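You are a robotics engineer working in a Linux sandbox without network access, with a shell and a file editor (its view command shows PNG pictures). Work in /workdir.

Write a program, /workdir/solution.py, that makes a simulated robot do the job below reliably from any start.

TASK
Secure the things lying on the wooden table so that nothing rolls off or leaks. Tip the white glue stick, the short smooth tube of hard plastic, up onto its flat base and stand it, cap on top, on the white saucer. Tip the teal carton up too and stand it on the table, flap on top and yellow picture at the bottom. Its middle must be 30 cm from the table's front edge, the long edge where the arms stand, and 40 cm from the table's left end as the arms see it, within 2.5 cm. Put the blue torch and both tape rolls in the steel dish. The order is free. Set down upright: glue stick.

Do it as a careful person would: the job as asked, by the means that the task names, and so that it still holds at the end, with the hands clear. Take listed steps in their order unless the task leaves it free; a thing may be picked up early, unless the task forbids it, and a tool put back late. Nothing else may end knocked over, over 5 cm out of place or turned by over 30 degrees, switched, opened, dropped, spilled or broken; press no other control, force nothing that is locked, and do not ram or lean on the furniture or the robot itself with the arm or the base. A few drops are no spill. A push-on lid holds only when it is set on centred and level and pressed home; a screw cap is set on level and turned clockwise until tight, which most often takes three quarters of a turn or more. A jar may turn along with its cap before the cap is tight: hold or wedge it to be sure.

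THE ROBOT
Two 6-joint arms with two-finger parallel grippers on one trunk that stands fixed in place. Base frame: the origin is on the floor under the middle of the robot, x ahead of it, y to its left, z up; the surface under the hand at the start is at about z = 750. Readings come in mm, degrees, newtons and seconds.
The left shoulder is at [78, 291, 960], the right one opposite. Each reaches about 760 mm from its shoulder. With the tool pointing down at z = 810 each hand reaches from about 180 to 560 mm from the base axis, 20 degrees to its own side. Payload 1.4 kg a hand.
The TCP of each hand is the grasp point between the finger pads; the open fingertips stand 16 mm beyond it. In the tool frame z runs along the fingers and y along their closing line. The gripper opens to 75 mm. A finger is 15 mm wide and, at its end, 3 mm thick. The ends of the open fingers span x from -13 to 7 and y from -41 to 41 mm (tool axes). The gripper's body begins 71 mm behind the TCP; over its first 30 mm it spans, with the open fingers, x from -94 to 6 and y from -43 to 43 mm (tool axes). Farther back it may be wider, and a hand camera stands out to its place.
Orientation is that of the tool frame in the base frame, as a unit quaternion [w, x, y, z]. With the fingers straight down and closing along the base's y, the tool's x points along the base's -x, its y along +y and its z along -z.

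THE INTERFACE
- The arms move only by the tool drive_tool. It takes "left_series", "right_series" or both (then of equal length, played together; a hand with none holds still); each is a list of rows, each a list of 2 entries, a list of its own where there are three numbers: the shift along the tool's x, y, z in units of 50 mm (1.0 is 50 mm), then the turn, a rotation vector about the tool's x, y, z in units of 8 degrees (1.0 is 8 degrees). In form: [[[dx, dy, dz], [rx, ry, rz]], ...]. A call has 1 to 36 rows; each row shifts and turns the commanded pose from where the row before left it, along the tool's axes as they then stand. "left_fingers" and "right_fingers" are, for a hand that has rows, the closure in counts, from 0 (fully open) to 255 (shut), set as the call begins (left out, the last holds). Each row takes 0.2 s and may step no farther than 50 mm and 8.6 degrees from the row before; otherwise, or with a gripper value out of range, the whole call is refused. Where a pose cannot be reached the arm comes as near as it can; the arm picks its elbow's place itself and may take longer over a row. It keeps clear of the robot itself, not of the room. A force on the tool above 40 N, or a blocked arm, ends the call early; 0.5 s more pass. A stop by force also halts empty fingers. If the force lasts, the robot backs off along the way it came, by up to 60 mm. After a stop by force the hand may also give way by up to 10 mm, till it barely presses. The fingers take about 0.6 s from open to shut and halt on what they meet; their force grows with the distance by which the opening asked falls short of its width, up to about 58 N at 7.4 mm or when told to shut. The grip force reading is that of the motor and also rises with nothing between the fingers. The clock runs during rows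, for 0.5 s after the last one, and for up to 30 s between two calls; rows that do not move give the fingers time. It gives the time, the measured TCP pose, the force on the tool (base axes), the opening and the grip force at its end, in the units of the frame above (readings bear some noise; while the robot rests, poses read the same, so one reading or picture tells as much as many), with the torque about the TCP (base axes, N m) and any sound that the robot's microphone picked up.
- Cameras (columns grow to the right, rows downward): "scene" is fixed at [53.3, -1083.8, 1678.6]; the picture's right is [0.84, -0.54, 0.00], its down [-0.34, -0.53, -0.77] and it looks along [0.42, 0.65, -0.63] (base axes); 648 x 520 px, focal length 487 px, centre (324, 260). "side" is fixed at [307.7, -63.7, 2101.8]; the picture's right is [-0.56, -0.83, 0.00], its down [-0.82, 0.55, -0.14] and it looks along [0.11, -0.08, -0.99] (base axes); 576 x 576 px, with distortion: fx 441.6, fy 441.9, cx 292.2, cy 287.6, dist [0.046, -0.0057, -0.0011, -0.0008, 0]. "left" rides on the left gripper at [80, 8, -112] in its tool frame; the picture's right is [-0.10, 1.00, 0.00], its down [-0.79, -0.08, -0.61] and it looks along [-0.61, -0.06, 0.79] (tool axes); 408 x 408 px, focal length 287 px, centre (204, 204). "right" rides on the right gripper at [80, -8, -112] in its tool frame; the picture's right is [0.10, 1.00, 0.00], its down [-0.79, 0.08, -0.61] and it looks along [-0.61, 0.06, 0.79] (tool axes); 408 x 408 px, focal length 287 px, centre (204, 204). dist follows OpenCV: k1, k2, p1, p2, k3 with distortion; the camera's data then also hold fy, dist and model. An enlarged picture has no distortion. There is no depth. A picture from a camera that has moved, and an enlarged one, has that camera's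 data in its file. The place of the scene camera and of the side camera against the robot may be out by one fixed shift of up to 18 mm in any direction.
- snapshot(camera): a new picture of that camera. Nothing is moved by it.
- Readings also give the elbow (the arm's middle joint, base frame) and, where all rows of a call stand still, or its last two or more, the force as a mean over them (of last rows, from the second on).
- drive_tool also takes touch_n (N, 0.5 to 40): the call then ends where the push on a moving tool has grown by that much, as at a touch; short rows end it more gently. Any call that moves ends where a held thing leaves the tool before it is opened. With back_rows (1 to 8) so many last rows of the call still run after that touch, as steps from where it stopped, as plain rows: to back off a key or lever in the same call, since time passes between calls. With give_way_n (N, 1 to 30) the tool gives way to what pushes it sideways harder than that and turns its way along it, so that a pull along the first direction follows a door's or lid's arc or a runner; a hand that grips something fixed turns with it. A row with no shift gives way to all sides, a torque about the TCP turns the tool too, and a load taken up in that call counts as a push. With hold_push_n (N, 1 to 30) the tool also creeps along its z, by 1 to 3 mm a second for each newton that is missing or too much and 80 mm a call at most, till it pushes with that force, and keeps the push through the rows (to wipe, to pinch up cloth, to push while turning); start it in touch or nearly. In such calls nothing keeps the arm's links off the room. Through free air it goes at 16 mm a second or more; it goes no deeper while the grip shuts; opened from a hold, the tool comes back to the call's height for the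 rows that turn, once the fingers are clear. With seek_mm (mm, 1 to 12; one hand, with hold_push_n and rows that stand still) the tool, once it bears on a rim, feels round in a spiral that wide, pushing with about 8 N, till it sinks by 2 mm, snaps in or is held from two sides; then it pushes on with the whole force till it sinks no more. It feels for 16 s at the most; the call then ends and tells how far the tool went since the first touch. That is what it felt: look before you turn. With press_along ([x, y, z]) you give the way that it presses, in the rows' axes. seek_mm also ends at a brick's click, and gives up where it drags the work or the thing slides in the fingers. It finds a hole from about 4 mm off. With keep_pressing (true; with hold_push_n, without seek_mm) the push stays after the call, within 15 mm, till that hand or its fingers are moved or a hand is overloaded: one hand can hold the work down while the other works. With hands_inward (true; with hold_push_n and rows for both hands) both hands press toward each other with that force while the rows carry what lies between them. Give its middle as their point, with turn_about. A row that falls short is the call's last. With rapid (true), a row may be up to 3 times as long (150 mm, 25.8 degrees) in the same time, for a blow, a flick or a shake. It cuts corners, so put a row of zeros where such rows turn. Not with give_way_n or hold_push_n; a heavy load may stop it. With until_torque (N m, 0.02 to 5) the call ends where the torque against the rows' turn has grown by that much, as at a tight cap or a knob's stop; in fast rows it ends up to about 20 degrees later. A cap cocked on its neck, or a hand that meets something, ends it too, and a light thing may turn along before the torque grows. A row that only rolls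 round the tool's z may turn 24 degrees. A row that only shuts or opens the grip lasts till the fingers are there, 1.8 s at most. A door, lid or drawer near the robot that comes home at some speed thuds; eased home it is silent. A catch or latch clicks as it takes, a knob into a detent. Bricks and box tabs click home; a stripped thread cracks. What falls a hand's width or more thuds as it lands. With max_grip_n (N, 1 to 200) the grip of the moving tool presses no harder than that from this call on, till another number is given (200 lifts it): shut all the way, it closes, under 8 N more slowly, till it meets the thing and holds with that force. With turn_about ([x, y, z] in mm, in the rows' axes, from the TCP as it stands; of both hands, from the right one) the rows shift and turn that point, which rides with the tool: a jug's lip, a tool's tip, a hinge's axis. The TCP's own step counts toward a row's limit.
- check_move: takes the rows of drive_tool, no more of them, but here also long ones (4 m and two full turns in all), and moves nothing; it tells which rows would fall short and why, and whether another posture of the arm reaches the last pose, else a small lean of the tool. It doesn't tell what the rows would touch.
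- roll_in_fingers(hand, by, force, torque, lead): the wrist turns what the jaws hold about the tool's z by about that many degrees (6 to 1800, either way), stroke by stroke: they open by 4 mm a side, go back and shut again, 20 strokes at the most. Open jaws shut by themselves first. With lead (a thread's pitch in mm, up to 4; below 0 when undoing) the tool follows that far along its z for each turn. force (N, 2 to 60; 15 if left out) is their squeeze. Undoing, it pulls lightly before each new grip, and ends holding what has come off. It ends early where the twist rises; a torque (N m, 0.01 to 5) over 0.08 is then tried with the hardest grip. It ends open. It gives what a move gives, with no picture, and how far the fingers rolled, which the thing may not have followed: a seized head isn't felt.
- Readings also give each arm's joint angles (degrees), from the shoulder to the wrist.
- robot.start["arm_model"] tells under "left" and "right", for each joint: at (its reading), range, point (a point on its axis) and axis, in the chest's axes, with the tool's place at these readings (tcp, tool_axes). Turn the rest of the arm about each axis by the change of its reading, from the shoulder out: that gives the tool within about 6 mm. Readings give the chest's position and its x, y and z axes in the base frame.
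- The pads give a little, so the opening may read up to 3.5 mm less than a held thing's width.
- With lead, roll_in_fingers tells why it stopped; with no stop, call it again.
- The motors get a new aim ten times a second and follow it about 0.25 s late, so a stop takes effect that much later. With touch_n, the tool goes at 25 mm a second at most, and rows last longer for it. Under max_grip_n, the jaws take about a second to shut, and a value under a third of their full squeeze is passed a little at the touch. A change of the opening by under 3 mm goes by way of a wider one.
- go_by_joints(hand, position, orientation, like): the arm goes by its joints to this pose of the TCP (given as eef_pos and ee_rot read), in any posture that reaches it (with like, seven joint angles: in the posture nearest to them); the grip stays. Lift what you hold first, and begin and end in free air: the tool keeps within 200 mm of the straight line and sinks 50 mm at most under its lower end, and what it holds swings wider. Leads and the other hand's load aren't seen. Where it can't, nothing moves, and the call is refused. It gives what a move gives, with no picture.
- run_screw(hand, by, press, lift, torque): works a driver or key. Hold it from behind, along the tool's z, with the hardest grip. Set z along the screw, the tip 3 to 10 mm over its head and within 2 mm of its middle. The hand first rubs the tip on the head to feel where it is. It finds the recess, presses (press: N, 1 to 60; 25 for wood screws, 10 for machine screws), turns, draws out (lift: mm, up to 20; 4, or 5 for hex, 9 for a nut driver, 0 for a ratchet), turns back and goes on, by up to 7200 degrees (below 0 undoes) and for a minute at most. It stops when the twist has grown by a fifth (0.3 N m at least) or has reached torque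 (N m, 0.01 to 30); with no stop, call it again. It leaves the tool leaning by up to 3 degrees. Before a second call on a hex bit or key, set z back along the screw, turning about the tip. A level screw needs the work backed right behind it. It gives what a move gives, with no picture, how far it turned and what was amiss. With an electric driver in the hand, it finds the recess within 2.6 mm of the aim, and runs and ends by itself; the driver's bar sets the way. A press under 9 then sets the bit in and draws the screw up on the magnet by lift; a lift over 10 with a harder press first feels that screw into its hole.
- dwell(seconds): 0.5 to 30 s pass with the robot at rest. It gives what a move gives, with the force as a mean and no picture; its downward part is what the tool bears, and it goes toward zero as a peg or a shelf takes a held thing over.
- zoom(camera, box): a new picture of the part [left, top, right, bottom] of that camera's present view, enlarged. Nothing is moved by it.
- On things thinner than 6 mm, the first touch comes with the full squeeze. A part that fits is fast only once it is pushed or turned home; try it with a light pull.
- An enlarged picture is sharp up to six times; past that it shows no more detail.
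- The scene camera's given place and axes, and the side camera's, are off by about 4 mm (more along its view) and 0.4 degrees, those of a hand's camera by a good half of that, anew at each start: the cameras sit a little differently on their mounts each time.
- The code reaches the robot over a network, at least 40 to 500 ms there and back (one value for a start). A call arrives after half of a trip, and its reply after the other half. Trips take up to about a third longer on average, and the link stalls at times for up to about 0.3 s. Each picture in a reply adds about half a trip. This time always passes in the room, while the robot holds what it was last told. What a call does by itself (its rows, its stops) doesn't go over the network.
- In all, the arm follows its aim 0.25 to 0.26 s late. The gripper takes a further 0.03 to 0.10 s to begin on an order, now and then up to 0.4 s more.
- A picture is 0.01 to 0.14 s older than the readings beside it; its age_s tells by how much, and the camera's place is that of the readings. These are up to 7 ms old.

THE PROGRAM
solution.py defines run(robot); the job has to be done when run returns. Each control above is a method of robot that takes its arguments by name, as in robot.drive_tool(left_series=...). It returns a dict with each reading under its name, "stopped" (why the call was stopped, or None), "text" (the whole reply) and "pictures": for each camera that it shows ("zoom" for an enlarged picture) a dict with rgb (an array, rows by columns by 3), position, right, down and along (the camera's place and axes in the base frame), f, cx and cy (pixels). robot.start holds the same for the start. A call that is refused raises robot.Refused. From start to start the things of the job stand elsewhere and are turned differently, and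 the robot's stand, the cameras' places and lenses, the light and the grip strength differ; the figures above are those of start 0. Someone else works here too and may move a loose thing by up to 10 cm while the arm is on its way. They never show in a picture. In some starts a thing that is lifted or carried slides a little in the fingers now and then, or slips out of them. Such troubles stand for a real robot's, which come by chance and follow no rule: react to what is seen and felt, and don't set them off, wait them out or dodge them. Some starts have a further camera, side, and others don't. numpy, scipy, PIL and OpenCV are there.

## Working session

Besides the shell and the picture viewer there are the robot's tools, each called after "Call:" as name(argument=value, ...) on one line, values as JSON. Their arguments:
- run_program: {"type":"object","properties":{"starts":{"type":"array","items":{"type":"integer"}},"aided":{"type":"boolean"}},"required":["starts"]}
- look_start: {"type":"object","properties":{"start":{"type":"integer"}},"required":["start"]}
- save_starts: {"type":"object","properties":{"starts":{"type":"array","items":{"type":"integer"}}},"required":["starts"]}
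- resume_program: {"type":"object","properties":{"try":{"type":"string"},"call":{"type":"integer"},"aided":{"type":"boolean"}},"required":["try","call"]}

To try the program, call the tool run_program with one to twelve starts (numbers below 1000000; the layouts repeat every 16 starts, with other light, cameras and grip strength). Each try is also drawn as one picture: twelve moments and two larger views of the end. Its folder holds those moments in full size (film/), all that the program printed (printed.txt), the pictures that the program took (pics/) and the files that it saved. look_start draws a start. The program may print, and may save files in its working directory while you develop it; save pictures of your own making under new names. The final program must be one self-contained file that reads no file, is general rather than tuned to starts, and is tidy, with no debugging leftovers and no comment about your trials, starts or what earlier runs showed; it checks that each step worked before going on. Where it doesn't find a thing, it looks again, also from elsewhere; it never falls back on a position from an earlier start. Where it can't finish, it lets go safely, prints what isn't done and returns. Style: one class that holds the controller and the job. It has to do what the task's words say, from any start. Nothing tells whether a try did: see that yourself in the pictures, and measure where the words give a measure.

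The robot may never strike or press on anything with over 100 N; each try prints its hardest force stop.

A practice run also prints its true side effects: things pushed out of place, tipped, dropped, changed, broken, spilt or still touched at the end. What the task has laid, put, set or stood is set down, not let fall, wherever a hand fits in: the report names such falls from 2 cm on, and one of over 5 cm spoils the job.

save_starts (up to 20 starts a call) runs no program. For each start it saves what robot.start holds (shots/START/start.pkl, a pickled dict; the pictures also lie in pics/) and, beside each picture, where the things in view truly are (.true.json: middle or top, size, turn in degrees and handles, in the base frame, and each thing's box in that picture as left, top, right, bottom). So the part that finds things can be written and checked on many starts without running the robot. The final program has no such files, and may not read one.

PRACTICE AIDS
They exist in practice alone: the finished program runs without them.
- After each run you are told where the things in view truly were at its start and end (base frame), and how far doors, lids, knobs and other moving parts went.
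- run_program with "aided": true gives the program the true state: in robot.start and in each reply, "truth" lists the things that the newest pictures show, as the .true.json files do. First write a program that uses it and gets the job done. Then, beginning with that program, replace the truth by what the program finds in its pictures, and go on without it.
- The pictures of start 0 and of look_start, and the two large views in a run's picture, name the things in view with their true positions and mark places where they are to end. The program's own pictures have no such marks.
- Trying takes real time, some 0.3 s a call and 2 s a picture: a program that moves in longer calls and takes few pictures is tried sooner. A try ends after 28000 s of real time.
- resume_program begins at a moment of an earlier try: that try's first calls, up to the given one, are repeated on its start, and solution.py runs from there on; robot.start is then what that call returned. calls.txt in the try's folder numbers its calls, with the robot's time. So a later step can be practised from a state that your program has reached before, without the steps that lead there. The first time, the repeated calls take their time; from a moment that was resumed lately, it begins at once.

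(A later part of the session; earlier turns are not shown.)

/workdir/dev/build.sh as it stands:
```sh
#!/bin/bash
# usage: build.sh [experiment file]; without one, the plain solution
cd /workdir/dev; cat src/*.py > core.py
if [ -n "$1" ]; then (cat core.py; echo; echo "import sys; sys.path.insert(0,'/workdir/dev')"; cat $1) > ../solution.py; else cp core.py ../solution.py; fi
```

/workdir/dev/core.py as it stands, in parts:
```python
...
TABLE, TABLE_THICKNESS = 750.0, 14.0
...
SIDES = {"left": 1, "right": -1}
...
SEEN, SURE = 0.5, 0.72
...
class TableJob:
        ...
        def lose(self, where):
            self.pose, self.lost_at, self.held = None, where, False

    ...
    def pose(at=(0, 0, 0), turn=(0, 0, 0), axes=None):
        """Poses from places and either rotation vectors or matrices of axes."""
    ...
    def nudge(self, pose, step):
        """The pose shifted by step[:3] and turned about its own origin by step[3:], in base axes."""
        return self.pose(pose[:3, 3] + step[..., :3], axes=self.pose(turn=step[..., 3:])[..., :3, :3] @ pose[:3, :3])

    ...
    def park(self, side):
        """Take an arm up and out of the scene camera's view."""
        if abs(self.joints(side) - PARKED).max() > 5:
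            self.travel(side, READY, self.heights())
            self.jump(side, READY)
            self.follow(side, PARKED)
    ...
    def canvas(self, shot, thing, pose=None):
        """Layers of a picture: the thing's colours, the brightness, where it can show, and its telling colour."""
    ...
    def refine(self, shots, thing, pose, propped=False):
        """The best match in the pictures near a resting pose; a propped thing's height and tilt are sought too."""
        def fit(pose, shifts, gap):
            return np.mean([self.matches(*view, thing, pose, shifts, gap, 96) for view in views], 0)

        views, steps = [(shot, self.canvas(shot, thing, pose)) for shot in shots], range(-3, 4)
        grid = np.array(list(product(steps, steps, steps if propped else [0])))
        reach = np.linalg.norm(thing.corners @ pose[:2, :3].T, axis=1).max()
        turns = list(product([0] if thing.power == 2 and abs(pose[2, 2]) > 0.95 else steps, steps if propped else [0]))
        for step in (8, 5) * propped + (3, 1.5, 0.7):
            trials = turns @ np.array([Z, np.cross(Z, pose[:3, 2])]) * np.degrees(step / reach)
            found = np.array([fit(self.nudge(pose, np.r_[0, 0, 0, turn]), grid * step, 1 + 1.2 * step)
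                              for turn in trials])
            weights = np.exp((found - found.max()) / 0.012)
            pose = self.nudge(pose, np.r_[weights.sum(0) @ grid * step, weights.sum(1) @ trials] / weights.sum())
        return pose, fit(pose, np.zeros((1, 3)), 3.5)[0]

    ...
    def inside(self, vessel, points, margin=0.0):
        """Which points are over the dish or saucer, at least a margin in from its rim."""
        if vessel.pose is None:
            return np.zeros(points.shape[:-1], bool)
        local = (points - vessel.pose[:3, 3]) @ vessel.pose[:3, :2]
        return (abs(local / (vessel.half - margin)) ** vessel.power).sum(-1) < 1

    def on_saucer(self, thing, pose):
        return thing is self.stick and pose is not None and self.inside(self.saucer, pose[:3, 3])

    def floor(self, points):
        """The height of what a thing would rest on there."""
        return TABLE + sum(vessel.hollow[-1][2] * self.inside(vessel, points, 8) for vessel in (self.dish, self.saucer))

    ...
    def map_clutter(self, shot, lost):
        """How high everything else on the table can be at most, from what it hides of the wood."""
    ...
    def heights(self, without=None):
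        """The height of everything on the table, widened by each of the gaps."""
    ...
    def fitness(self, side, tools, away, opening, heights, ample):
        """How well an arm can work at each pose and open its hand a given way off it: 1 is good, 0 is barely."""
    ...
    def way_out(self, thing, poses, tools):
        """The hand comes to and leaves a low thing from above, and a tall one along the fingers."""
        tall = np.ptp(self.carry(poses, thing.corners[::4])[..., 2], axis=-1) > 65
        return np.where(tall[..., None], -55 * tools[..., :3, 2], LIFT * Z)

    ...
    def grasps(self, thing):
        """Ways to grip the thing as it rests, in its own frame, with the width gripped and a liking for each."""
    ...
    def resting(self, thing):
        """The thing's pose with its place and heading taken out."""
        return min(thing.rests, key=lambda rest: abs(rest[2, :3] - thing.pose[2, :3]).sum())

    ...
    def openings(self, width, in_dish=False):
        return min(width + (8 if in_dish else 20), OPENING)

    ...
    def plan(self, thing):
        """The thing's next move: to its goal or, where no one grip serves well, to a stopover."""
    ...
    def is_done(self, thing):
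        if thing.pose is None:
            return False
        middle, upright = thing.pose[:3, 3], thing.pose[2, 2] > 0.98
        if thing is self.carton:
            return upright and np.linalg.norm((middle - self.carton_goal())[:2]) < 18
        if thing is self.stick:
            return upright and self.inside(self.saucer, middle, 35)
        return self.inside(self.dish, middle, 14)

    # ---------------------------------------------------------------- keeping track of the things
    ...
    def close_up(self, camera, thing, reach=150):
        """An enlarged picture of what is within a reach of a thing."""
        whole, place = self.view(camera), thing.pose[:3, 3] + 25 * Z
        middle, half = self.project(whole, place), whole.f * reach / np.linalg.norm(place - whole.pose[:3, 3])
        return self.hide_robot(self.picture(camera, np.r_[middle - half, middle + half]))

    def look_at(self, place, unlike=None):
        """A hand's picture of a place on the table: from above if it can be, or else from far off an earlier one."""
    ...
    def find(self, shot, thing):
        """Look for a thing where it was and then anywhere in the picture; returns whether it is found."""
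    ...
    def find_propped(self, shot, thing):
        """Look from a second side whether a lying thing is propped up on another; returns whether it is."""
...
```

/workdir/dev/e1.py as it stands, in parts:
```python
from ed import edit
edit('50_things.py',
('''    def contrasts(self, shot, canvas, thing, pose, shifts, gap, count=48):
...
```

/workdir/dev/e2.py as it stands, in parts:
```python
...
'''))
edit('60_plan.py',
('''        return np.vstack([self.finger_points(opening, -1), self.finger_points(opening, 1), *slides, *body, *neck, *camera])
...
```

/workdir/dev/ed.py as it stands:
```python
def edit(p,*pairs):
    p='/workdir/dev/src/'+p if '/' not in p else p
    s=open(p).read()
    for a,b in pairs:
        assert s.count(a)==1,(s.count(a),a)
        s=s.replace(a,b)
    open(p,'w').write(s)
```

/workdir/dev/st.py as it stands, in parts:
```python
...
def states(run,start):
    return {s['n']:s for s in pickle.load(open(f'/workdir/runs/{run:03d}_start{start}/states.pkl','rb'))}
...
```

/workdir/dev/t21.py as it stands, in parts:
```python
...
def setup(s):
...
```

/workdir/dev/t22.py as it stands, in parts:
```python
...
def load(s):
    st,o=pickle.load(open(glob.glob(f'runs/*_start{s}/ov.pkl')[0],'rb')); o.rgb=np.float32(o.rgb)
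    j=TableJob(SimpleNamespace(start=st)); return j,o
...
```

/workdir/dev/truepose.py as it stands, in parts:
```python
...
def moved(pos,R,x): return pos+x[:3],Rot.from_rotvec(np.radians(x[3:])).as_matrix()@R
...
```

```bash
cd /workdir/dev; cat src/70_job.py; cat expP.py; cat dbg.py; cat expR.py
```

```text
    # ---------------------------------------------------------------- keeping track of the things

    def hide_robot(self, shot):
        """Mark the parts of a picture that the robot may hide."""
        shot.hidden, ball = [], 55 * BALL
        for side in [shot.camera] if shot.camera in SIDES else SIDES:
            opening = self.reading[side + "_width"]
            parts = [self.finger_points(opening, way) for way in (-1, 1)]
            if side == shot.camera:
                parts.append(np.array(list(product((-94, -6), (-70, 70), (-58, -71)))))
                shot.hidden.append(np.array(list(product((0, STAND_FRONT), range(-400, 401, 25), (TABLE, STAND_TOP)))))
            else:
                links = self.links(side, self.joints(side))
                starts = np.r_[links[:1] - 90 * Z, links]
                shot.hidden += [np.r_[start + ball, end + ball] for start, end in zip(starts, links)]
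                points = self.hand_points(opening)
                parts.append(np.r_[points[points[:, 2] < -50], ball - [HAND_OFFSET, 0, HAND]])
            shot.hidden += [self.carry(self.tool(side), part) for part in parts]
        return shot

    def look(self, side):
        """A hand's whole picture, which also refines its arm's calibration."""
        shot = self.picture(side)
        sight = SimpleNamespace(**vars(shot))
        self.learn_from(sight)
        del sight.rgb
        self.place_camera(shot)
        return self.hide_robot(shot)

    def close_up(self, camera, thing, reach=150):
        """An enlarged picture of what is within a reach of a thing."""
        whole, place = self.view(camera), thing.pose[:3, 3] + 25 * Z
        middle, half = self.project(whole, place), whole.f * reach / np.linalg.norm(place - whole.pose[:3, 3])
        return self.hide_robot(self.picture(camera, np.r_[middle - half, middle + half]))

    def look_at(self, place, unlike=None):
        """A hand's picture of a place on the table: from above if it can be, or else from far off an earlier one."""
        heights = self.heights()
        views = np.array([self.looking_down([*place, TABLE + 50], lean, heading) @ self.pose([20, 0, -distance])
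                          for distance, lean, heading in product((130, 90), (0, 20, 35), (0, -40, 40))])
        fits = {}
        for side in SIDES:
            fits[side] = np.minimum(self.fitness(side, views, 10 * Z, OPENING, heights, 12), 1)
            fits[side] -= 1e-4 * np.linalg.norm(self.tool(side)[:2, 3] - place)
            if unlike:
                apart = np.linalg.norm((views @ self.mount(side) - unlike.pose)[:, :3, 3], axis=1)
                fits[side] += 0.003 * apart * (fits[side] > 0.4)
        side = max(SIDES, key=lambda side: fits[side].max())
        if fits[side].max() < 0.35:
            raise self.Trouble("no hand gets over the place to be looked at")
        self.go_over(side, views[fits[side].argmax()], heights)
        return self.look(side)

    def recheck(self, shot, thing):
        """A thing's pose and match from a hand's picture or else the scene camera's; no match if the robot hides it."""
        if self.share_seen(shot, thing, thing.pose) < 0.4:
            shot = self.close_up("scene", thing)
        if self.share_seen(shot, thing, thing.pose) < 0.4:
            return thing.pose, None
        return self.confirm(shot, thing, thing.pose)

    def note(self, thing, pose):
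        """Take down a thing's pose; what lies in the dish goes along with it."""
        if thing is self.dish and thing.pose is not None:
            pose = pose @ self.pose(turn=180 * Z * (pose[:3, 0] @ thing.pose[:3, 0] < 0))
            for content in list(filter(self.is_done, (self.torch, *self.rolls))):
                content.pose = pose @ np.linalg.inv(thing.pose) @ content.pose
        thing.pose = pose

    def find(self, shot, thing):
        """Look for a thing where it was and then anywhere in the picture; returns whether it is found."""
        twins = [roll.pose[:3, 3] for roll in self.rolls
                 if thing in self.rolls and roll is not thing and roll.pose is not None]
        # The dish's wall hides what lies in it from afar; that counts as found unless its like is seen outside.
        afar = shot.camera not in SIDES
        stowed = afar and self.vessel_for(thing) is self.dish and self.is_done(thing)

        def allowed(points):
            free = ~(stowed & self.inside(self.dish, points, -10))
            free &= ~((thing is self.stick) & self.inside(self.saucer, points))
            for twin in twins:
                free = free & (np.linalg.norm((points - twin)[..., :2], axis=-1) > 28)
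            return free

        pose, match = None, 0.0
        if not (thing.pose is None or stowed or self.on_saucer(thing, thing.pose)):
            pose, match = self.confirm(shot, thing, thing.pose)
        if match < SURE:
            other, better = self.search(shot, thing, allowed)
            if stowed:
                return better < SURE
            if better > max(match + 0.1, thing.least):
                pose, match = other, better
        # A pose that is known from close by is better than one from afar.
        if match >= SEEN and not (afar and thing.pose is not None and self.drift(thing, pose) < 13):
            self.note(thing, pose)
        return match >= SEEN

    def find_propped(self, shot, thing):
        """Look from a second side whether a lying thing is propped up on another; returns whether it is."""
        if abs(thing.pose[2, 2]) > 0.9:
            return False
        self.park(shot.camera)
        pose, match = self.refine([shot, self.close_up("scene", thing)], thing, self.pose(10 * Z) @ thing.pose, True)
        propped = match > SURE and pose[2, 3] > TABLE + self.resting(thing)[2, 3] + 4
        if propped:
            thing.pose = pose
        return propped

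    def look_over(self):
        """Bring every thing's pose up to date from above; what isn't seen there is sought with the hands."""
        for side in SIDES:
            self.park(side)
        overview = self.hide_robot(self.survey())
        order = self.things[:2] + sorted(self.things[2:], key=self.is_done)
        lost = [thing for thing in order if not self.find(overview, thing)]
        self.map_clutter(overview, lost)
        for thing in lost:
            if not self.seek(thing) and thing.pose is not None:
                thing.lose(thing.pose)
        self.map_clutter(overview, [])

    def inspect_saucer(self):
        """See from three sides whether the glue stick stands or lies on the saucer; returns whether it is there."""
        shots = [self.close_up("scene", self.saucer, 100)]
        for _ in range(2):
            side = self.look_at(self.saucer.pose[:2, 3], shots[-1] if shots[1:] else None).camera
            shots.append(self.close_up(side, self.saucer, 100))
        pose, match = self.search_saucer(shots)
        if match >= SEEN:
            self.stick.pose = pose
        return match >= SEEN

    def seek(self, thing):
        """Look for a thing with the hands' cameras, first over the place where it was; returns whether it is seen."""
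        last = thing.lost_at if thing.pose is None else thing.pose
        places = [pose[:2, 3] for pose in (last, self.dish.pose) if pose is not None]
        places += [(self.corner[0, 3] + x, y) for x in (70, 220) for y in (220, 70, -80, -230)]
        if thing is self.stick and last is not None and self.inside(self.saucer, last[:3, 3], -60):
            with suppress(self.Trouble):
                if self.inspect_saucer():
                    return True
        for place in places if thing.hunts < 2 else ():
            with suppress(self.Trouble):
                if self.find(self.look_at(place), thing):
                    return True
        thing.hunts += 1
        return False

    # ---------------------------------------------------------------- moving one thing

    def go_over(self, side, tool, heights, load=None):
        """Bring one hand to a pose in free air, with the other out of its way."""
        for other in SIDES.keys() - {side}:
            self.park(other)
        self.travel(side, self.joints_for(side, tool)[0], heights, load)

    def holds(self, move):
        return abs(self.reading[move.side + "_width"] + 1.5 - move.width) < 6

    def pick(self, move):
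        """Check from close by that the thing is still there, then grip and lift it."""
        side, thing = move.side, move.thing
        away = self.way_out(thing, thing.pose, thing.pose @ move.grasp)
        self.set_fingers(side, OPENING)
        self.go_over(side, self.pose(away) @ thing.pose @ move.grasp, self.heights())
        shot = self.look(side)
        if self.on_saucer(thing, thing.pose):
            pose, match = self.pose(self.shift_of(self.saucer, shot)) @ thing.pose, None
        else:
            pose, match = self.recheck(shot, thing)
        if match is not None and (match < SEEN or self.drift(thing, pose) > 17):
            if not self.find_propped(shot, thing):
                self.find(shot, thing)
            raise self.Trouble(f"the {thing.name} isn't where it was")
        thing.pose = move.origin = pose
        thing.rolled = thing is self.torch and self.is_rolled(shot)
        if self.on_switch(thing, move.grasp):
            raise self.Trouble("the torch's switch is in the fingers' way")
        tool = pose @ move.grasp
        self.set_fingers(side, self.openings(move.width, self.inside(self.dish, pose[:3, 3])))
        left = self.close_in(side, tool, away / np.linalg.norm(away), 44, 0)
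        if (self.settle(side, tool) if left is None else left) > 6:
            raise self.Trouble(f"the fingers don't get round the {thing.name}")
        self.set_fingers(side, 0, thing.squeeze)
        if not self.holds(move):
            raise self.Trouble(f"the fingers missed the {thing.name}")
        thing.held, self.bias[side] = True, np.zeros(6)
        self.straight(side, self.pose(LIFT * Z) @ tool)
        self.settle(side, self.pose(LIFT * Z) @ tool, 4)

    def bring(self, move, goal):
        """Carry the held thing over a pose."""
        load = self.carry(np.linalg.inv(move.grasp), move.thing.skin[::2])
        self.go_over(move.side, self.pose(LIFT * Z) @ goal @ move.grasp, move.heights, load)
        if not self.holds(move):
            raise self.Trouble(f"the {move.thing.name} slipped")
        move.thing.pose = self.tool(move.side) @ np.linalg.inv(move.grasp)

    def shift_of(self, vessel, shot):
        """Look whether the dish or saucer under the hand is still there; returns a small shift to follow."""
        pose, match = self.recheck(shot, vessel)
        if match is None:
            return np.zeros(3)
        if match < 0.8 * SEEN or self.drift(vessel, pose) > 16:
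            raise self.Trouble(f"the {vessel.name} isn't where it was")
        return 0.6 * (pose - vessel.pose)[:3, 3] * (match > SURE)

    def set_down(self, move, goal, leeway=np.inf):
        """Lower the held thing until it bears on something, at most a leeway above the goal, and let go of it."""
        side, thing = move.side, move.thing
        in_dish = self.inside(self.dish, goal[:3, 3])
        left = self.close_in(side, goal @ move.grasp, Z, 42 if in_dish else 28, -20)
        if left is None or left > leeway or not self.holds(move):
            raise self.Trouble(f"the {thing.name} doesn't come to rest where it should")
        self.bias[side] = np.zeros(6)
        self.straight(side, self.tool(side))
        self.set_fingers(side, self.openings(move.width, in_dish))
        thing.held, thing.pose = False, goal.copy()
        thing.pose[2, 3] = self.floor(goal[:3, 3]) + self.resting(thing)[2, 3]
        tool = self.tool(side)
        self.straight(side, self.pose(self.way_out(thing, goal, tool)) @ tool)
        self.set_fingers(side, OPENING)

    def inspect_dish(self):
        """See from close by how the things have come to rest in the dish."""
        shot = self.look_at(self.dish.pose[:2, 3])
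        if self.find(shot, self.dish):
            for thing in list(filter(self.is_done, (self.torch, *self.rolls))):
                if not self.find(shot, thing):
                    thing.lose(thing.pose)

    def make(self, move):
        """Carry out a planned move."""
        thing, goal = move.thing, move.goal
        vessel = self.vessel_for(thing) if move.final else None
        thing.detours += self.is_done(thing) or not move.final
        self.pick(move)
        self.bring(move, goal)
        shot = self.look(move.side)
        if vessel:
            goal = self.pose(self.shift_of(vessel, shot)) @ goal
        self.set_down(move, goal, 18 if vessel is self.dish else 14)
        if vessel is self.dish:
            self.inspect_dish()

    def recover(self, move):
        """After a trouble, put what is still held back or else down where it is, and get the hand up and open."""
        side, thing = move.side, move.thing
        thing.failed_grips.append((side, move.origin @ move.grasp))
        if thing.held and self.holds(move):
            thing.failed_goals.append(move.goal)
        self.bias[side] = np.zeros(6)
        for back in (True, True, False):
            with suppress(self.Trouble):
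                if thing.held and self.holds(move):
                    pose = self.tool(side) @ np.linalg.inv(move.grasp)
                    height = self.carry(pose, thing.corners)[:, 2].min() - TABLE
                    if back:
                        self.straight(side, self.pose(max(LIFT - height, 10) * Z) @ self.tool(side))
                        self.bring(move, move.origin)
                    self.set_down(move, move.origin if back else self.pose(-height * Z) @ pose)
                    return
        if thing.held:
            thing.lose(self.tool(side))
        with suppress(self.Trouble):
            self.set_fingers(side, self.reading[side + "_width"] + 14)
            tool = self.tool(side)
            if tool[2, 3] < (move.origin @ move.grasp)[2, 3] + LIFT - 10:
                self.straight(side, self.pose(self.way_out(thing, move.origin, tool)) @ tool)
            self.set_fingers(side, OPENING)

    # ---------------------------------------------------------------- the job

    def get_ready(self):
        for side in SIDES:
            self.jump(side, READY)
            self.follow(side, PARKED)
        self.overview = self.hide_robot(self.survey())
        self.calibrate()
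        self.find_corner(self.overview)
        self.overview = self.view("scene")

    def undone(self):
        return [thing for thing in (self.torch, *self.rolls, self.carton, self.stick) if not self.is_done(thing)]

    def next_move(self):
        """The first good move; the things that can topple come late, and those that keep failing last."""
        torch, moves = self.torch, []
        again = [torch] if self.is_done(torch) and self.crowds(torch.pose) and torch.detours < MOST_DETOURS else []
        order = sorted(again + self.undone(), key=lambda thing: len(thing.failed_grips) // 4)
        for move in filter(None, map(self.plan, order)):
            moves.append(move)
            if move.value > (0.55 if move.final else 0.15):
                break
        return max(moves, key=lambda move: move.value, default=None)

    def work(self):
        try:
            self.get_ready()
            for count in range(MOST_MOVES + 1):
                move = None
                try:
                    self.look_over()
                    move = self.next_move() if count < MOST_MOVES else None
                    if move is None:
                        break
                    self.make(move)
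                except self.Trouble as trouble:
                    print(f"Trouble: {trouble}.")
                    if move:
                        self.recover(move)
            for side in SIDES:
                self.park(side)
        except self.Trouble as trouble:
            print(f"Giving up: {trouble}.")
        undone = ", ".join(thing.name for thing in self.undone())
        print(f"Not done: {undone}." if undone else "All is done.")


def run(robot):
    TableJob(robot).work()
from rec import Rec
from dbgcls import make_debug
def run(robot):
    import traceback,os
    for case in range(20):
        try: os.mkdir(f'/tmp/case_{case}'); break
        except FileExistsError: pass
    kind=('dish rim','carton','roll','saucer','dish across','stick')[case%6]
    class P(make_debug(TableJob,globals())):
        staged=False
        def make(s,m):
            if s.staged or m.thing is not s.torch or (kind.startswith('dish') and not m.final): return super().make(m)
            s.cur=m; s.pick(m); s.staged=True
            other={'dish rim':s.dish,'dish across':s.dish,'carton':s.carton,'roll':max(s.rolls,key=lambda r:r.pose[1,3]),'saucer':s.saucer,'stick':s.stick}[kind]
            top={'dish rim':39,'dish across':39,'carton':42,'roll':25,'saucer':18,'stick':20}[kind]
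            off={'dish rim':85,'dish across':25,'carton':50,'roll':30,'saucer':10,'stick':25}[kind]
            G=np.array([s.pose([*other.pose[:2,3],TABLE+top+6],h*Z)@s.pose(-off*X)@s.torch.rests[0] for h in range(0,360,10)])
            f=s.fitness(m.side,G@m.grasp,LIFT*Z,60,m.heights,8)
            if kind.startswith('dish'): f=np.minimum(f,1)-0.5*abs(G[:,:3,2]@s.dish.pose[:3,0])
            if kind=='carton': f=np.minimum(f,1)-0.5*abs(G[:,:3,2]@s.carton.pose[:3,2])
            g=G[f.argmax()]; print('staging',kind,round(f.max(),2),g[:3,3].round())
            s.bring(m,g); s.straight(m.side,g@m.grasp); s.set_fingers(m.side,OPENING); s.straight(m.side,s.pose(LIFT*Z)@g@m.grasp)
            s.torch.lose(g); s.park(m.side)
            r=robot.snapshot(camera='scene')
            print('truth',[(t['centre'],t['yaw'],t['tilt']) for t in r.get('truth',[]) if t['name']=='pocket torch'] if isinstance(r.get('truth'),list) else str(r.get('truth'))[:200])
        def undone(s): return [t for t in super().undone() if t is s.torch or not s.is_done(s.torch)]
    R=Rec(robot); j=P(R)
    try: j.work()
    except Exception: print(traceback.format_exc()[-900:])
    finally: R.save(); j.finish()
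from rec import Rec
from dbgcls import make_debug
def run(robot):
    import traceback
    R=Rec(robot); j=make_debug(TableJob,globals())(R)
    try: j.work()
    except Exception: print(traceback.format_exc()[-900:])
    finally: R.save(); j.finish()
from rec import Rec
from dbgcls import make_debug
def run(robot):
    import traceback
    pics={c:robot.snapshot(camera=c)['pictures'][c] for c in ('scene','left','right')}
    robot.start['pictures']=pics
    if 'arm_model' not in robot.start:
        import pickle; robot.start['arm_model']=pickle.load(open('/workdir/shots/13/start.pkl','rb'))['arm_model']
    R=Rec(robot); j=make_debug(TableJob,globals())(R)
    try: j.work()
    except Exception: print(traceback.format_exc()[-900:])
    finally: R.save(); j.finish()
```

```bash
cd /workdir; cat dev/t21.py; echo ------; cat dev/t83.py; echo -----; cat dev/dbgcls.py; echo ----; cat dev/ed.py; ls runs/040_start160; tail -30 runs/040_start160/dbg.txt
```

```text
import sys; sys.path.insert(0,'dev')
from core import *
import pickle,json,time
np.set_printoptions(precision=0,suppress=True,linewidth=200)
def setup(s):
    d=pickle.load(open(f'shots/{s}/start.pkl','rb')); j=TableJob(SimpleNamespace(start=d)); j.clutter=np.zeros((330,520),np.float32); R=[]
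    for t in json.load(open(f'shots/{s}/pics/000_scene.true.json'))['things']+json.load(open(f'shots/{s}/pics/000_side.true.json'))['things']:
        n=t['name']; at=lambda th,c,y:setattr(th,'pose',j.pose([*c[:2],750],y*Z)@th.rests[0])
        if n=='table top': j.corner=j.pose(np.array(t['top'])+[-465,600,0])
        if 'centre' not in t: continue
        c=np.array(t['centre'])
        if n=='glue stick': at(j.stick,c-[4.25,0,0],180)
        if n=='saucer': at(j.saucer,c,0)
        if n=='steel dressing dish': at(j.dish,c,t['yaw'])
        if n=='pocket torch': at(j.torch,c,t['yaw'])
        if n=='cough syrup carton': at(j.carton,c,90)
        if n=='plaster tape roll' and tuple(c) not in R: at(j.rolls[len(R)],c,0); R.append(tuple(c))
        if 'corners' in t: cv2.fillConvexPoly(j.clutter,np.int32((np.array(t['corners'])[:,1::-1]-MAP[1::-1])/2),t['top_z']+10)
    return j
if __name__=='__main__':
  for s in map(int,sys.argv[1:]):
    j=setup(s); out=f'{s}:'; t0=time.time()
    for t in [j.torch,*j.rolls,j.carton,j.stick]:
        for k in range(4):
            m=j.plan(t)
            if m is None: out+=f' {t.name[:5]} NONE'; break
            a=t.pose@m.grasp; lean=np.degrees(np.arccos(-a[2,2]))*np.sign(-a[2,0])
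            out+=f' {t.name[:3]}:{m.side[0]}{m.value:.2f}/{lean:.0f}'+('' if m.final else f'>{m.goal[:2,3]}')
            t.pose=m.goal
            if m.final:
                if t in j.rolls+[j.torch]: out+=str((np.linalg.inv(j.dish.pose)@t.pose)[:3,3])
                break
    print(out,'%.0fs'%(time.time()-t0))
------
import sys; sys.path.insert(0,'dev')
from t21 import *
def boxd(j,P):
    L=abs((P-j.carton.pose[:3,3])@j.carton.pose[:3,:3])-[29,21,71]; return np.linalg.norm(np.maximum(L,0),axis=-1).min()
rng=np.random.default_rng(0)
for s in map(int,sys.argv[1:]):
    j=setup(s); j.torch.rolled=True; out=f'{s}:'; t0=time.time()
    for k in range(14):
        m=j.next_move()
        if m is None: break
        t=m.thing; a=t.pose@m.grasp; lean=np.degrees(np.arccos(-a[2,2]))
        out+=f' {t.name[:3]}:{m.side[0]}{m.value:.2f}/{lean:.0f}'+('' if m.final else '>')
        if t is not j.carton and j.is_done(j.carton):
            ds=[]
            for p in (m.origin,m.goal):
                L=j.links(m.side,j.joints_for(m.side,p@m.grasp)[0]); ax=(L[4]-L[3])/65; u=np.cross(ax,Z); u/=np.linalg.norm(u); v=np.cross(ax,u)
                cyl=np.vstack([L[3]+tt*ax+30*(j.ring(2)@np.array([u,v])) for tt in range(20,91,10)])
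                ds.append((boxd(j,np.linspace(L[1],L[2],20))-40,boxd(j,np.linspace(L[2],L[3],8))-35,boxd(j,cyl)))
            out+=str(np.min(ds,0))
        t.detours+=not m.final; t.pose=m.goal.copy(); t.pose[2,3]=j.floor(m.goal[:3,3])+j.resting(t)[2,3]
    print(out,[t.name for t in j.undone()],'%.0fs'%(time.time()-t0),flush=True)
-----
import numpy as np, cv2, time, pickle, os
from types import SimpleNamespace
from viz import draw
def make_debug(Base,G,outdir='.'):
    np.set_printoptions(precision=1,suppress=True,linewidth=200)
    class D(Base):
        def __init__(s,r):
            s.lines=[]; s.n=0; s.t0=time.process_time(); s.insearch=False; s.states=[]; super().__init__(r)
        def log(s,*a,show=False):
            n=len(s.robot.log) if not hasattr(type(s.robot),'End') else s.robot.i
            t=' '.join(str(x) for x in a); s.lines.append(f"[{n} t={s.reading['clock']:.0f} cpu={time.process_time()-s.t0:.0f}] "+t)
            if show: print(t)
        def finish(s):
            open(outdir+'/dbg.txt','w').write('\n'.join(s.lines)+'\n'); pickle.dump(s.states,open(outdir+'/states.pkl','wb'))
        def rel(s,p): return (p[:3,3]-s.corner[:3,3])@s.corner[:3,:3]
        def save(s,shot,things,tag):
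            im=draw(s,shot,things)
            for part in getattr(shot,'hidden',()):
                cv2.polylines(im,[cv2.convexHull(np.int32(np.clip(s.project(shot,part),-5000,5000)))],True,(255,128,0),1)
            cv2.putText(im,tag,(4,16),0,.55,(0,255,255),2); s.n+=1
            cv2.imwrite(f'{outdir}/d{s.n:02d}_{shot.camera}.jpg',im)
            sh=SimpleNamespace(**{k:v for k,v in vars(shot).items() if k not in('masks','light')}); sh.rgb=np.uint8(np.clip(shot.rgb,0,255))
            s.states.append(dict(n=s.n,tag=tag,shot=sh,poses=[t.pose for t in s.things],corner=s.corner,wood=dict(s.wood),
                                 tool={k:s.tool(k) for k in('left','right')},move=getattr(s,'mv',None)))
        def find_corner(s,shot):
            super().find_corner(shot); s.log('corner',s.corner[:3,3],s.turn_of(s.corner)[2].round(2),'sights',len(s.sights),show=True)
            for k in s.errors: s.log(k,s.errors[k],len(s.fingertips[k]))
        def search(s,shot,thing,*a):
            s.insearch=True; r=super().search(shot,thing,*a); s.insearch=False
            s.log('  search',shot.camera,thing.name,None if r[0] is None else r[0][:3,3],round(float(r[1]),2)); thing.match=max(r[1],getattr(thing,'match',0)); return r
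        def confirm(s,shot,thing,pose,new=False):
            p,m=super().confirm(shot,thing,pose,new)
            if not s.insearch:
                s.log('  confirm',shot.camera,thing.name,p[:3,3],'d',(p-pose)[:2,3],s.turn_of(p@np.linalg.inv(pose))[2].round(1),round(float(m),2))
                thing.match=m
                if shot.camera!='scene' or shot.rgb.shape[:2]==s.robot.start['pictures']['scene']['rgb'].shape[:2]: s.save(shot,[SimpleNamespace(**{**vars(thing),'pose':p,'match':m})],thing.name)
            return p,m
        def map_clutter(s,shot,lost):
            super().map_clutter(shot,lost)
            if getattr(s,'lastov',None) is shot: return
            s.lastov=shot; s.log('overview lost',[t.name for t in lost],show=bool(lost)); s.save(shot,s.things,'overview')
        def make(s,m):
            a=m.thing.pose@m.grasp; b=m.goal@m.grasp; L=lambda a:round(float(np.degrees(np.arccos(np.clip(-a[2,2],-1,1)))))
            s.cur=m; s.mv=dict(name=m.thing.name,side=m.side,grasp=m.grasp,goal=m.goal,final=m.final,width=m.width)
            s.log(f'{m.thing.name[:5]} {m.side[0]} {"goal" if m.final else "stop"} v{m.value:.2f} lean {L(a)}>{L(b)}',m.goal[:3,3].round(),show=True)
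            super().make(m)
        def settle(s,side,target,*a):
            n=len(s.robot.log); d0=(s.tool(side)-target)[:3,3]; r=super().settle(side,target,*a)
            s.log('  settle',d0,'->',(s.tool(side)-target)[:3,3],s.turn_of(s.tool(side)@np.linalg.inv(target)),'calls',len(s.robot.log)-n,'bias',s.bias[side]); return r
        def straight(s,side,target,*a,**k):
            super().straight(side,target,*a,**k)
            s.log('  straight',target[:3,3],'miss',(s.tool(side)-target)[:3,3],'F',np.array(s.reading[side+'_ft_force']),'w',s.reading[side+'_width'])
        def travel(s,side,joints,*a):
            super().travel(side,joints,*a); s.log('  travel',side,np.array(joints),'miss',s.joints(side)-joints)
        def set_fingers(s,side,o,*a):
            r=super().set_fingers(side,o,*a); s.log('  fingers',round(float(o),1),'->',s.reading[side+'_width'],s.reading[side+'_grip_force'])
            if o==0: s.heldpic(s.cur,'gripped')
        def send(s,*a,**k):
            try: super().send(*a,**k)
            except s.Trouble as e: s.log('  STOP',e); raise
        def learn_from(s,shot,search=False):
            a=s.tool_at(shot.camera,shot.joints); r=super().learn_from(shot,search)
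            if s.corner is not None: s.log('  learn',shot.camera,r,(s.tool_at(shot.camera,shot.joints)-a)[:3,3],'left',(shot.pose@np.linalg.inv(s.mount(shot.camera))-s.tool_at(shot.camera,shot.joints))[:3,3])
            return r
        def close_in(s,*a):
            r=super().close_in(*a); s.log('  close_in left',r); return r
        def heldpic(s,m,tag):
            sh=s.hide_robot(s.picture(m.side)); p=s.tool(m.side)@np.linalg.inv(m.grasp)
            s.save(sh,[SimpleNamespace(**{**vars(m.thing),'pose':p,'match':0})],tag)
            s.states[-1]['truth']=s.robot.log[-1][2].get('truth'); s.states[-1]['width']=s.reading[m.side+'_width']
        def pick(s,m):
            super().pick(m); s.heldpic(m,'lifted')
        def bring(s,m,g):
            super().bring(m,g); s.heldpic(m,'brought')
        def refine(s,shots,thing,pose,propped=False):
            t0=time.process_time(); p,m=super().refine(shots,thing,pose,propped)
            if propped:
                s.log('propped',p[:3,3],p[:3,2].round(2).tolist(),round(float(m),2),'%.1fs'%(time.process_time()-t0),show=True)
                for sh in shots: s.save(sh,[SimpleNamespace(**{**vars(thing),'pose':p,'match':m})],'propped')
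            return p,m
        def search_saucer(s,shots):
            p,m=super().search_saucer(shots)
            s.log('saucer',None if p is None else (p[:3,3].round(),p[:3,2].round(1)),round(float(m),2),show=True)
            for sh in shots: s.save(sh,[SimpleNamespace(**{**vars(s.stick),'pose':p,'match':m})],'saucer')
            return p,m
        def recover(s,m):
            s.log('RECOVER'); super().recover(m)
    return D
----
def edit(p,*pairs):
    p='/workdir/dev/src/'+p if '/' not in p else p
    s=open(p).read()
    for a,b in pairs:
        assert s.count(a)==1,(s.count(a),a)
        s=s.replace(a,b)
    open(p,'w').write(s)
calls.txt
d01_scene.jpg
d02_scene.jpg
d03_right.jpg
d04_right.jpg
d05_right.jpg
d06_scene.jpg
d07_right.jpg
d08_right.jpg
d09_scene.jpg
d10_scene.jpg
d11_right.jpg
d12_right.jpg
d13_right.jpg
d14_right.jpg
d15_right.jpg
d16_right.jpg
d17_right.jpg
d18_scene.jpg
d19_right.jpg
d20_right.jpg
d21_right.jpg
d22_right.jpg
d23_right.jpg
d24_right.jpg
d25_right.jpg
d26_right.jpg
d27_scene.jpg
d28_left.jpg
d29_left.jpg
d30_left.jpg
d31_left.jpg
d32_scene.jpg
d33_left.jpg
d34_left.jpg
d35_left.jpg
d36_left.jpg
d37_scene.jpg
d38_right.jpg
d39_right.jpg
d40_right.jpg
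d41_right.jpg
d42_scene.jpg
d43_scene.jpg
d44_scene.jpg
d45_left.jpg
d46_left.jpg
dbg.txt
film
film.png
log.pkl
pics
printed.txt
solution.py
states.pkl
[244 t=490 cpu=21]   learn right True [-0.6  0.4 -0.4] left [-1.5  1.5 -1. ]
[245 t=490 cpu=21]   confirm scene saucer [579.2 164.3 750. ] d [-0.   0.3] 0.0 0.96
[246 t=493 cpu=21]   straight [570.9 161.2 829.8] miss [-1.  -0.   0.9] F [-6.1 -6.5  0.3] w 19.6
[246 t=493 cpu=21]   settle [-1.  -0.   0.9] -> [-1.  -0.   0.9] [-0.3  0.2 -0.1] calls 0 bias [-0.  -0.4  0.2 -0.2  0.1 -0. ]
[247 t=494 cpu=21]   straight [570.9 161.2 815.4] miss [ 0.1 -0.   3.8] F [-1.8 -2.5  2.1] w 19.6
[248 t=496 cpu=21]   straight [570.9 161.2 806.7] miss [-0.1  0.5  4.5] F [-0.2  0.3  1.2] w 19.6
[249 t=497 cpu=21]   straight [570.9 161.2 802. ] miss [0.3 0.4 5.4] F [1.  1.3 1.3] w 19.6
[250 t=499 cpu=21]   straight [570.9 161.2 798. ] miss [-1.1  1.5  4.8] F [-1.8 -2.   2.9] w 19.6
[251 t=500 cpu=21]   straight [570.9 161.2 794. ] miss [1.5 0.7 8.6] F [-1.5 -1.   1.9] w 19.6
[252 t=502 cpu=21]   straight [570.9 161.2 790. ] miss [ 1.5  4.1 12.7] F [ 0.  -0.1  1.2] w 19.6
[252 t=502 cpu=21]   close_in left 0.8397469817222145
[253 t=503 cpu=21]   straight [572.4 165.2 802.6] miss [0.1 0.1 0.4] F [ 0.4 -0.3  0.6] w 19.6
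[254 t=505 cpu=21]   fingers 40.0 -> 39.9 0.0
[255 t=507 cpu=21]   straight [527.5 148.3 829.4] miss [-1.2 -0.1 -5. ] F [ 7.3  7.6 -3.1] w 39.9
[256 t=509 cpu=21]   fingers 75.0 -> 74.9 0.0
[257 t=515 cpu=21]   travel right [-10.  -5. 100.  80.  90.   0.] miss [ 0.2  0.2  0.2 -0.2  0.1  0.2]
[263 t=521 cpu=21]   confirm scene dish [ 372.7 -236.7  750. ] d [ 2.2 -0.1] 2.6 0.89
[263 t=521 cpu=21]   confirm scene saucer [578.8 163.9 750. ] d [-0.5 -0.1] 0.0 0.87
[263 t=521 cpu=21]   confirm scene torch [ 460.  -220.2  791.4] d [0.6 0.2] -0.4 0.89
[263 t=521 cpu=21]   confirm scene carton [548.5 -42.4 821. ] d [2.3 0.9] -2.8 0.97
[263 t=521 cpu=22]   search scene glue stick [607.3 216.1 790.8] 0.26
[263 t=521 cpu=22]   search scene tape roll [ 810.5 -392.   768. ] 0.38
[263 t=521 cpu=22]   search scene tape roll [ 810.5 -392.   768. ] 0.38
[263 t=521 cpu=22] overview lost ['glue stick']
[266 t=533 cpu=23]   travel left [19.2 37.3 69.7 52.4 98.2 17.8] miss [-0.  -0.4  0.8 -0.4 -0.2 -0.1]
[267 t=533 cpu=23]   learn left True [-0.1 -0.2  0. ] left [-0.7 -0.4  0.8]
[269 t=538 cpu=23]   travel left [ 29.4  45.   70.6  48.7 124.2  64.9] miss [ 0.1 -0.2  0.3 -0.3 -0.1  0. ]
[270 t=538 cpu=23]   learn left True [-0.2  0.2  0.2] left [-0.6  1.1  0.3]
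[271 t=538 cpu=24] saucer (array([582., 170., 796.]), array([0., 0., 1.])) 1.0
[272 t=544 cpu=24]   travel left [-10.  -5. 100.  80.  90.   0.] miss [ 0.2 -0.1 -0.   0.   0.4  0.3]
```

```bash
cd /workdir; cat > dev/t86.py <<'EOF'
import sys; sys.path.insert(0,'dev')
from t21 import *
np.set_printoptions(precision=2)
for st in sys.argv[1:]:
    S=pickle.load(open(f'runs/040_start{st}/states.pkl','rb'))
    j=setup(int(st)%16)
    ov=[s for s in S if s['tag']=='overview']
    for s in ov:
        p=s['poses'][3]
        print(s['n'], None if p is None else (p[:3,3].round(),p[:3,2].round(2)))
    s=[s for s in ov if s['poses'][3] is not None and s['poses'][3][2,3]>780]
    s=s[0] if s else ov[-1]
    for t,p in zip(j.things,s['poses']): t.pose=p
    j.corner=s['corner']
    t=j.torch; H=j.heights(t); g,w,l=j.grasps(t); print('grasps',len(g),'pose',t.pose)
    for side in SIDES:
        if not len(g): break
        tools=t.pose[None,None]@g
        f=j.fitness(side,tools,j.way_out(t,t.pose[None,None],tools),j.openings(w.max()),H,8)[0]; print(side,f.max())
    print(j.plan(t))
EOF
python3 dev/t86.py 160 162 164 2>&1 | cut -c1-200
```

```text
1 (array([368., 220., 767.]), array([-0.81, -0.58,  0.03]))
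6 (array([ 482., -197.,  767.]), array([-0.88,  0.47,  0.03]))
10 (array([ 459., -220.,  791.]), array([-0.89, -0.13,  0.44]))
18 (array([ 459., -220.,  791.]), array([-0.89, -0.13,  0.44]))
27 (array([ 459., -220.,  791.]), array([-0.89, -0.13,  0.44]))
32 (array([ 459., -220.,  791.]), array([-0.89, -0.13,  0.44]))
37 (array([ 459., -220.,  791.]), array([-0.89, -0.13,  0.44]))
43 (array([ 459., -220.,  791.]), array([-0.89, -0.13,  0.44]))
grasps 0 pose [[  -0.44    0.12   -0.89  459.4 ]
 [   0.01   -0.99   -0.13 -220.36]
 [  -0.9    -0.07    0.44  791.37]
 [   0.      0.      0.      1.  ]]
None
1 (array([413., 159., 767.]), array([-0.87, -0.5 ,  0.03]))
6 (array([460., -15., 767.]), array([-0.81,  0.59,  0.03]))
10 (array([459., -46., 793.]), array([-0.88,  0.07,  0.47]))
18 (array([459., -46., 793.]), array([-0.88,  0.07,  0.47]))
27 (array([459., -46., 793.]), array([-0.88,  0.07,  0.47]))
32 (array([459., -46., 793.]), array([-0.88,  0.07,  0.47]))
38 (array([459., -46., 793.]), array([-0.88,  0.07,  0.47]))
grasps 0 pose [[ -0.47  -0.11  -0.88 458.79]
 [  0.11  -0.99   0.07 -45.69]
 [ -0.88  -0.07   0.47 793.38]
 [  0.     0.     0.     1.  ]]
None
1 (array([394., 366., 767.]), array([ 0.89, -0.45,  0.03]))
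6 (array([517., 222., 772.]), array([ 1.  , -0.06,  0.03]))
15 (array([517., 222., 772.]), array([ 1.  , -0.06,  0.03]))
25 (array([517., 222., 772.]), array([ 1.  , -0.06,  0.03]))
31 (array([517., 222., 772.]), array([ 1.  , -0.06,  0.03]))
grasps 67 pose [[  0.03   0.06   1.   516.73]
 [ -0.     1.    -0.06 221.71]
 [ -1.     0.     0.03 772.  ]
 [  0.     0.     0.     1.  ]]
left -0.2734485153091088
right -3.3477089876085335
None
```

```bash
cd /workdir/dev; cat > e5.py <<'EOF'
from ed import edit
edit('50_things.py',
('''        views, steps = [(shot, self.canvas(shot, thing, pose)) for shot in shots], range(-3, 4)
''','''        def moved(pose, shift, heading, tilt):
            tilted = self.nudge(pose, np.r_[shift, tilt * np.cross(Z, pose[:3, 2])])
            return self.nudge(tilted, np.r_[0, 0, 0, heading * Z])

        views, steps = [(shot, self.canvas(shot, thing, pose)) for shot in shots], range(-3, 4)
'''),
('''            trials = turns @ np.array([Z, np.cross(Z, pose[:3, 2])]) * np.degrees(step / reach)
            found = np.array([fit(self.nudge(pose, np.r_[0, 0, 0, turn]), grid * step, 1 + 1.2 * step)
                              for turn in trials])
            weights = np.exp((found - found.max()) / 0.012)
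            pose = self.nudge(pose, np.r_[weights.sum(0) @ grid * step, weights.sum(1) @ trials] / weights.sum())
''','''            trials = np.multiply(turns, np.degrees(step / reach))
            found = np.array([fit(moved(pose, 0 * Z, *turn), grid * step, 1 + 1.2 * step) for turn in trials])
            weights = np.exp((found - found.max()) / 0.012)
            weights /= weights.sum()
            pose = moved(pose, weights.sum(0) @ grid * step, *weights.sum(1) @ trials)
'''))
edit('60_plan.py',
('''        return self.inside(self.dish, middle, 14)
''','''        return self.inside(self.dish, middle, 14) and middle[2] < self.floor(middle) + self.resting(thing)[2, 3] + 12
'''))
edit('70_job.py',
('''    def find_propped(self, shot, thing):
        """Look from a second side whether a lying thing is propped up on another; returns whether it is."""
        if abs(thing.pose[2, 2]) > 0.9:
            return False
        self.park(shot.camera)
        pose, match = self.refine([shot, self.close_up("scene", thing)], thing, self.pose(10 * Z) @ thing.pose, True)
        propped = match > SURE and pose[2, 3] > TABLE + self.resting(thing)[2, 3] + 4
        if propped:
            thing.pose = pose
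        return propped
''','''    def examine(self, shot, thing):
        """Find a thing anew in a hand's picture, and see from a second side whether it lies propped up on another."""
        before = thing.pose
        self.find(shot, thing)
        if abs(thing.pose[2, 2]) > 0.9 or self.on_saucer(thing, thing.pose):
            return
        self.park(shot.camera)
        shots = [shot, self.close_up("scene", thing)]
        fits = [self.refine(shots, thing, self.pose(10 * Z) @ guess, propped=True) for guess in (before, thing.pose)]
        pose, match = max(fits, key=lambda fit: fit[1])
        if match > SURE and pose[2, 3] > self.floor(pose[:3, 3]) + self.resting(thing)[2, 3] + 4:
            thing.pose = pose
'''),
('''                thing.lose(thing.pose)
        self.map_clutter(overview, [])
''','''                thing.lose(thing.pose)
        for thing in self.things:
            if thing.pose is not None and thing.lost_at is not None:
                thing.lost_at = None
                with suppress(self.Trouble):
                    self.examine(self.look_at(thing.pose[:2, 3]), thing)
        self.map_clutter(overview, [])
'''),
('''            if not self.find_propped(shot, thing):
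                self.find(shot, thing)
''','''            self.examine(shot, thing)
'''))
EOF
PYTHONPATH=. python3 e5.py && ./build.sh expP.py && awk 'length>120' core.py; rm -rf /tmp/case_*; python3 -c "import ast;ast.parse(open('/workdir/solution.py').read())"
```

```text
(no output)
```

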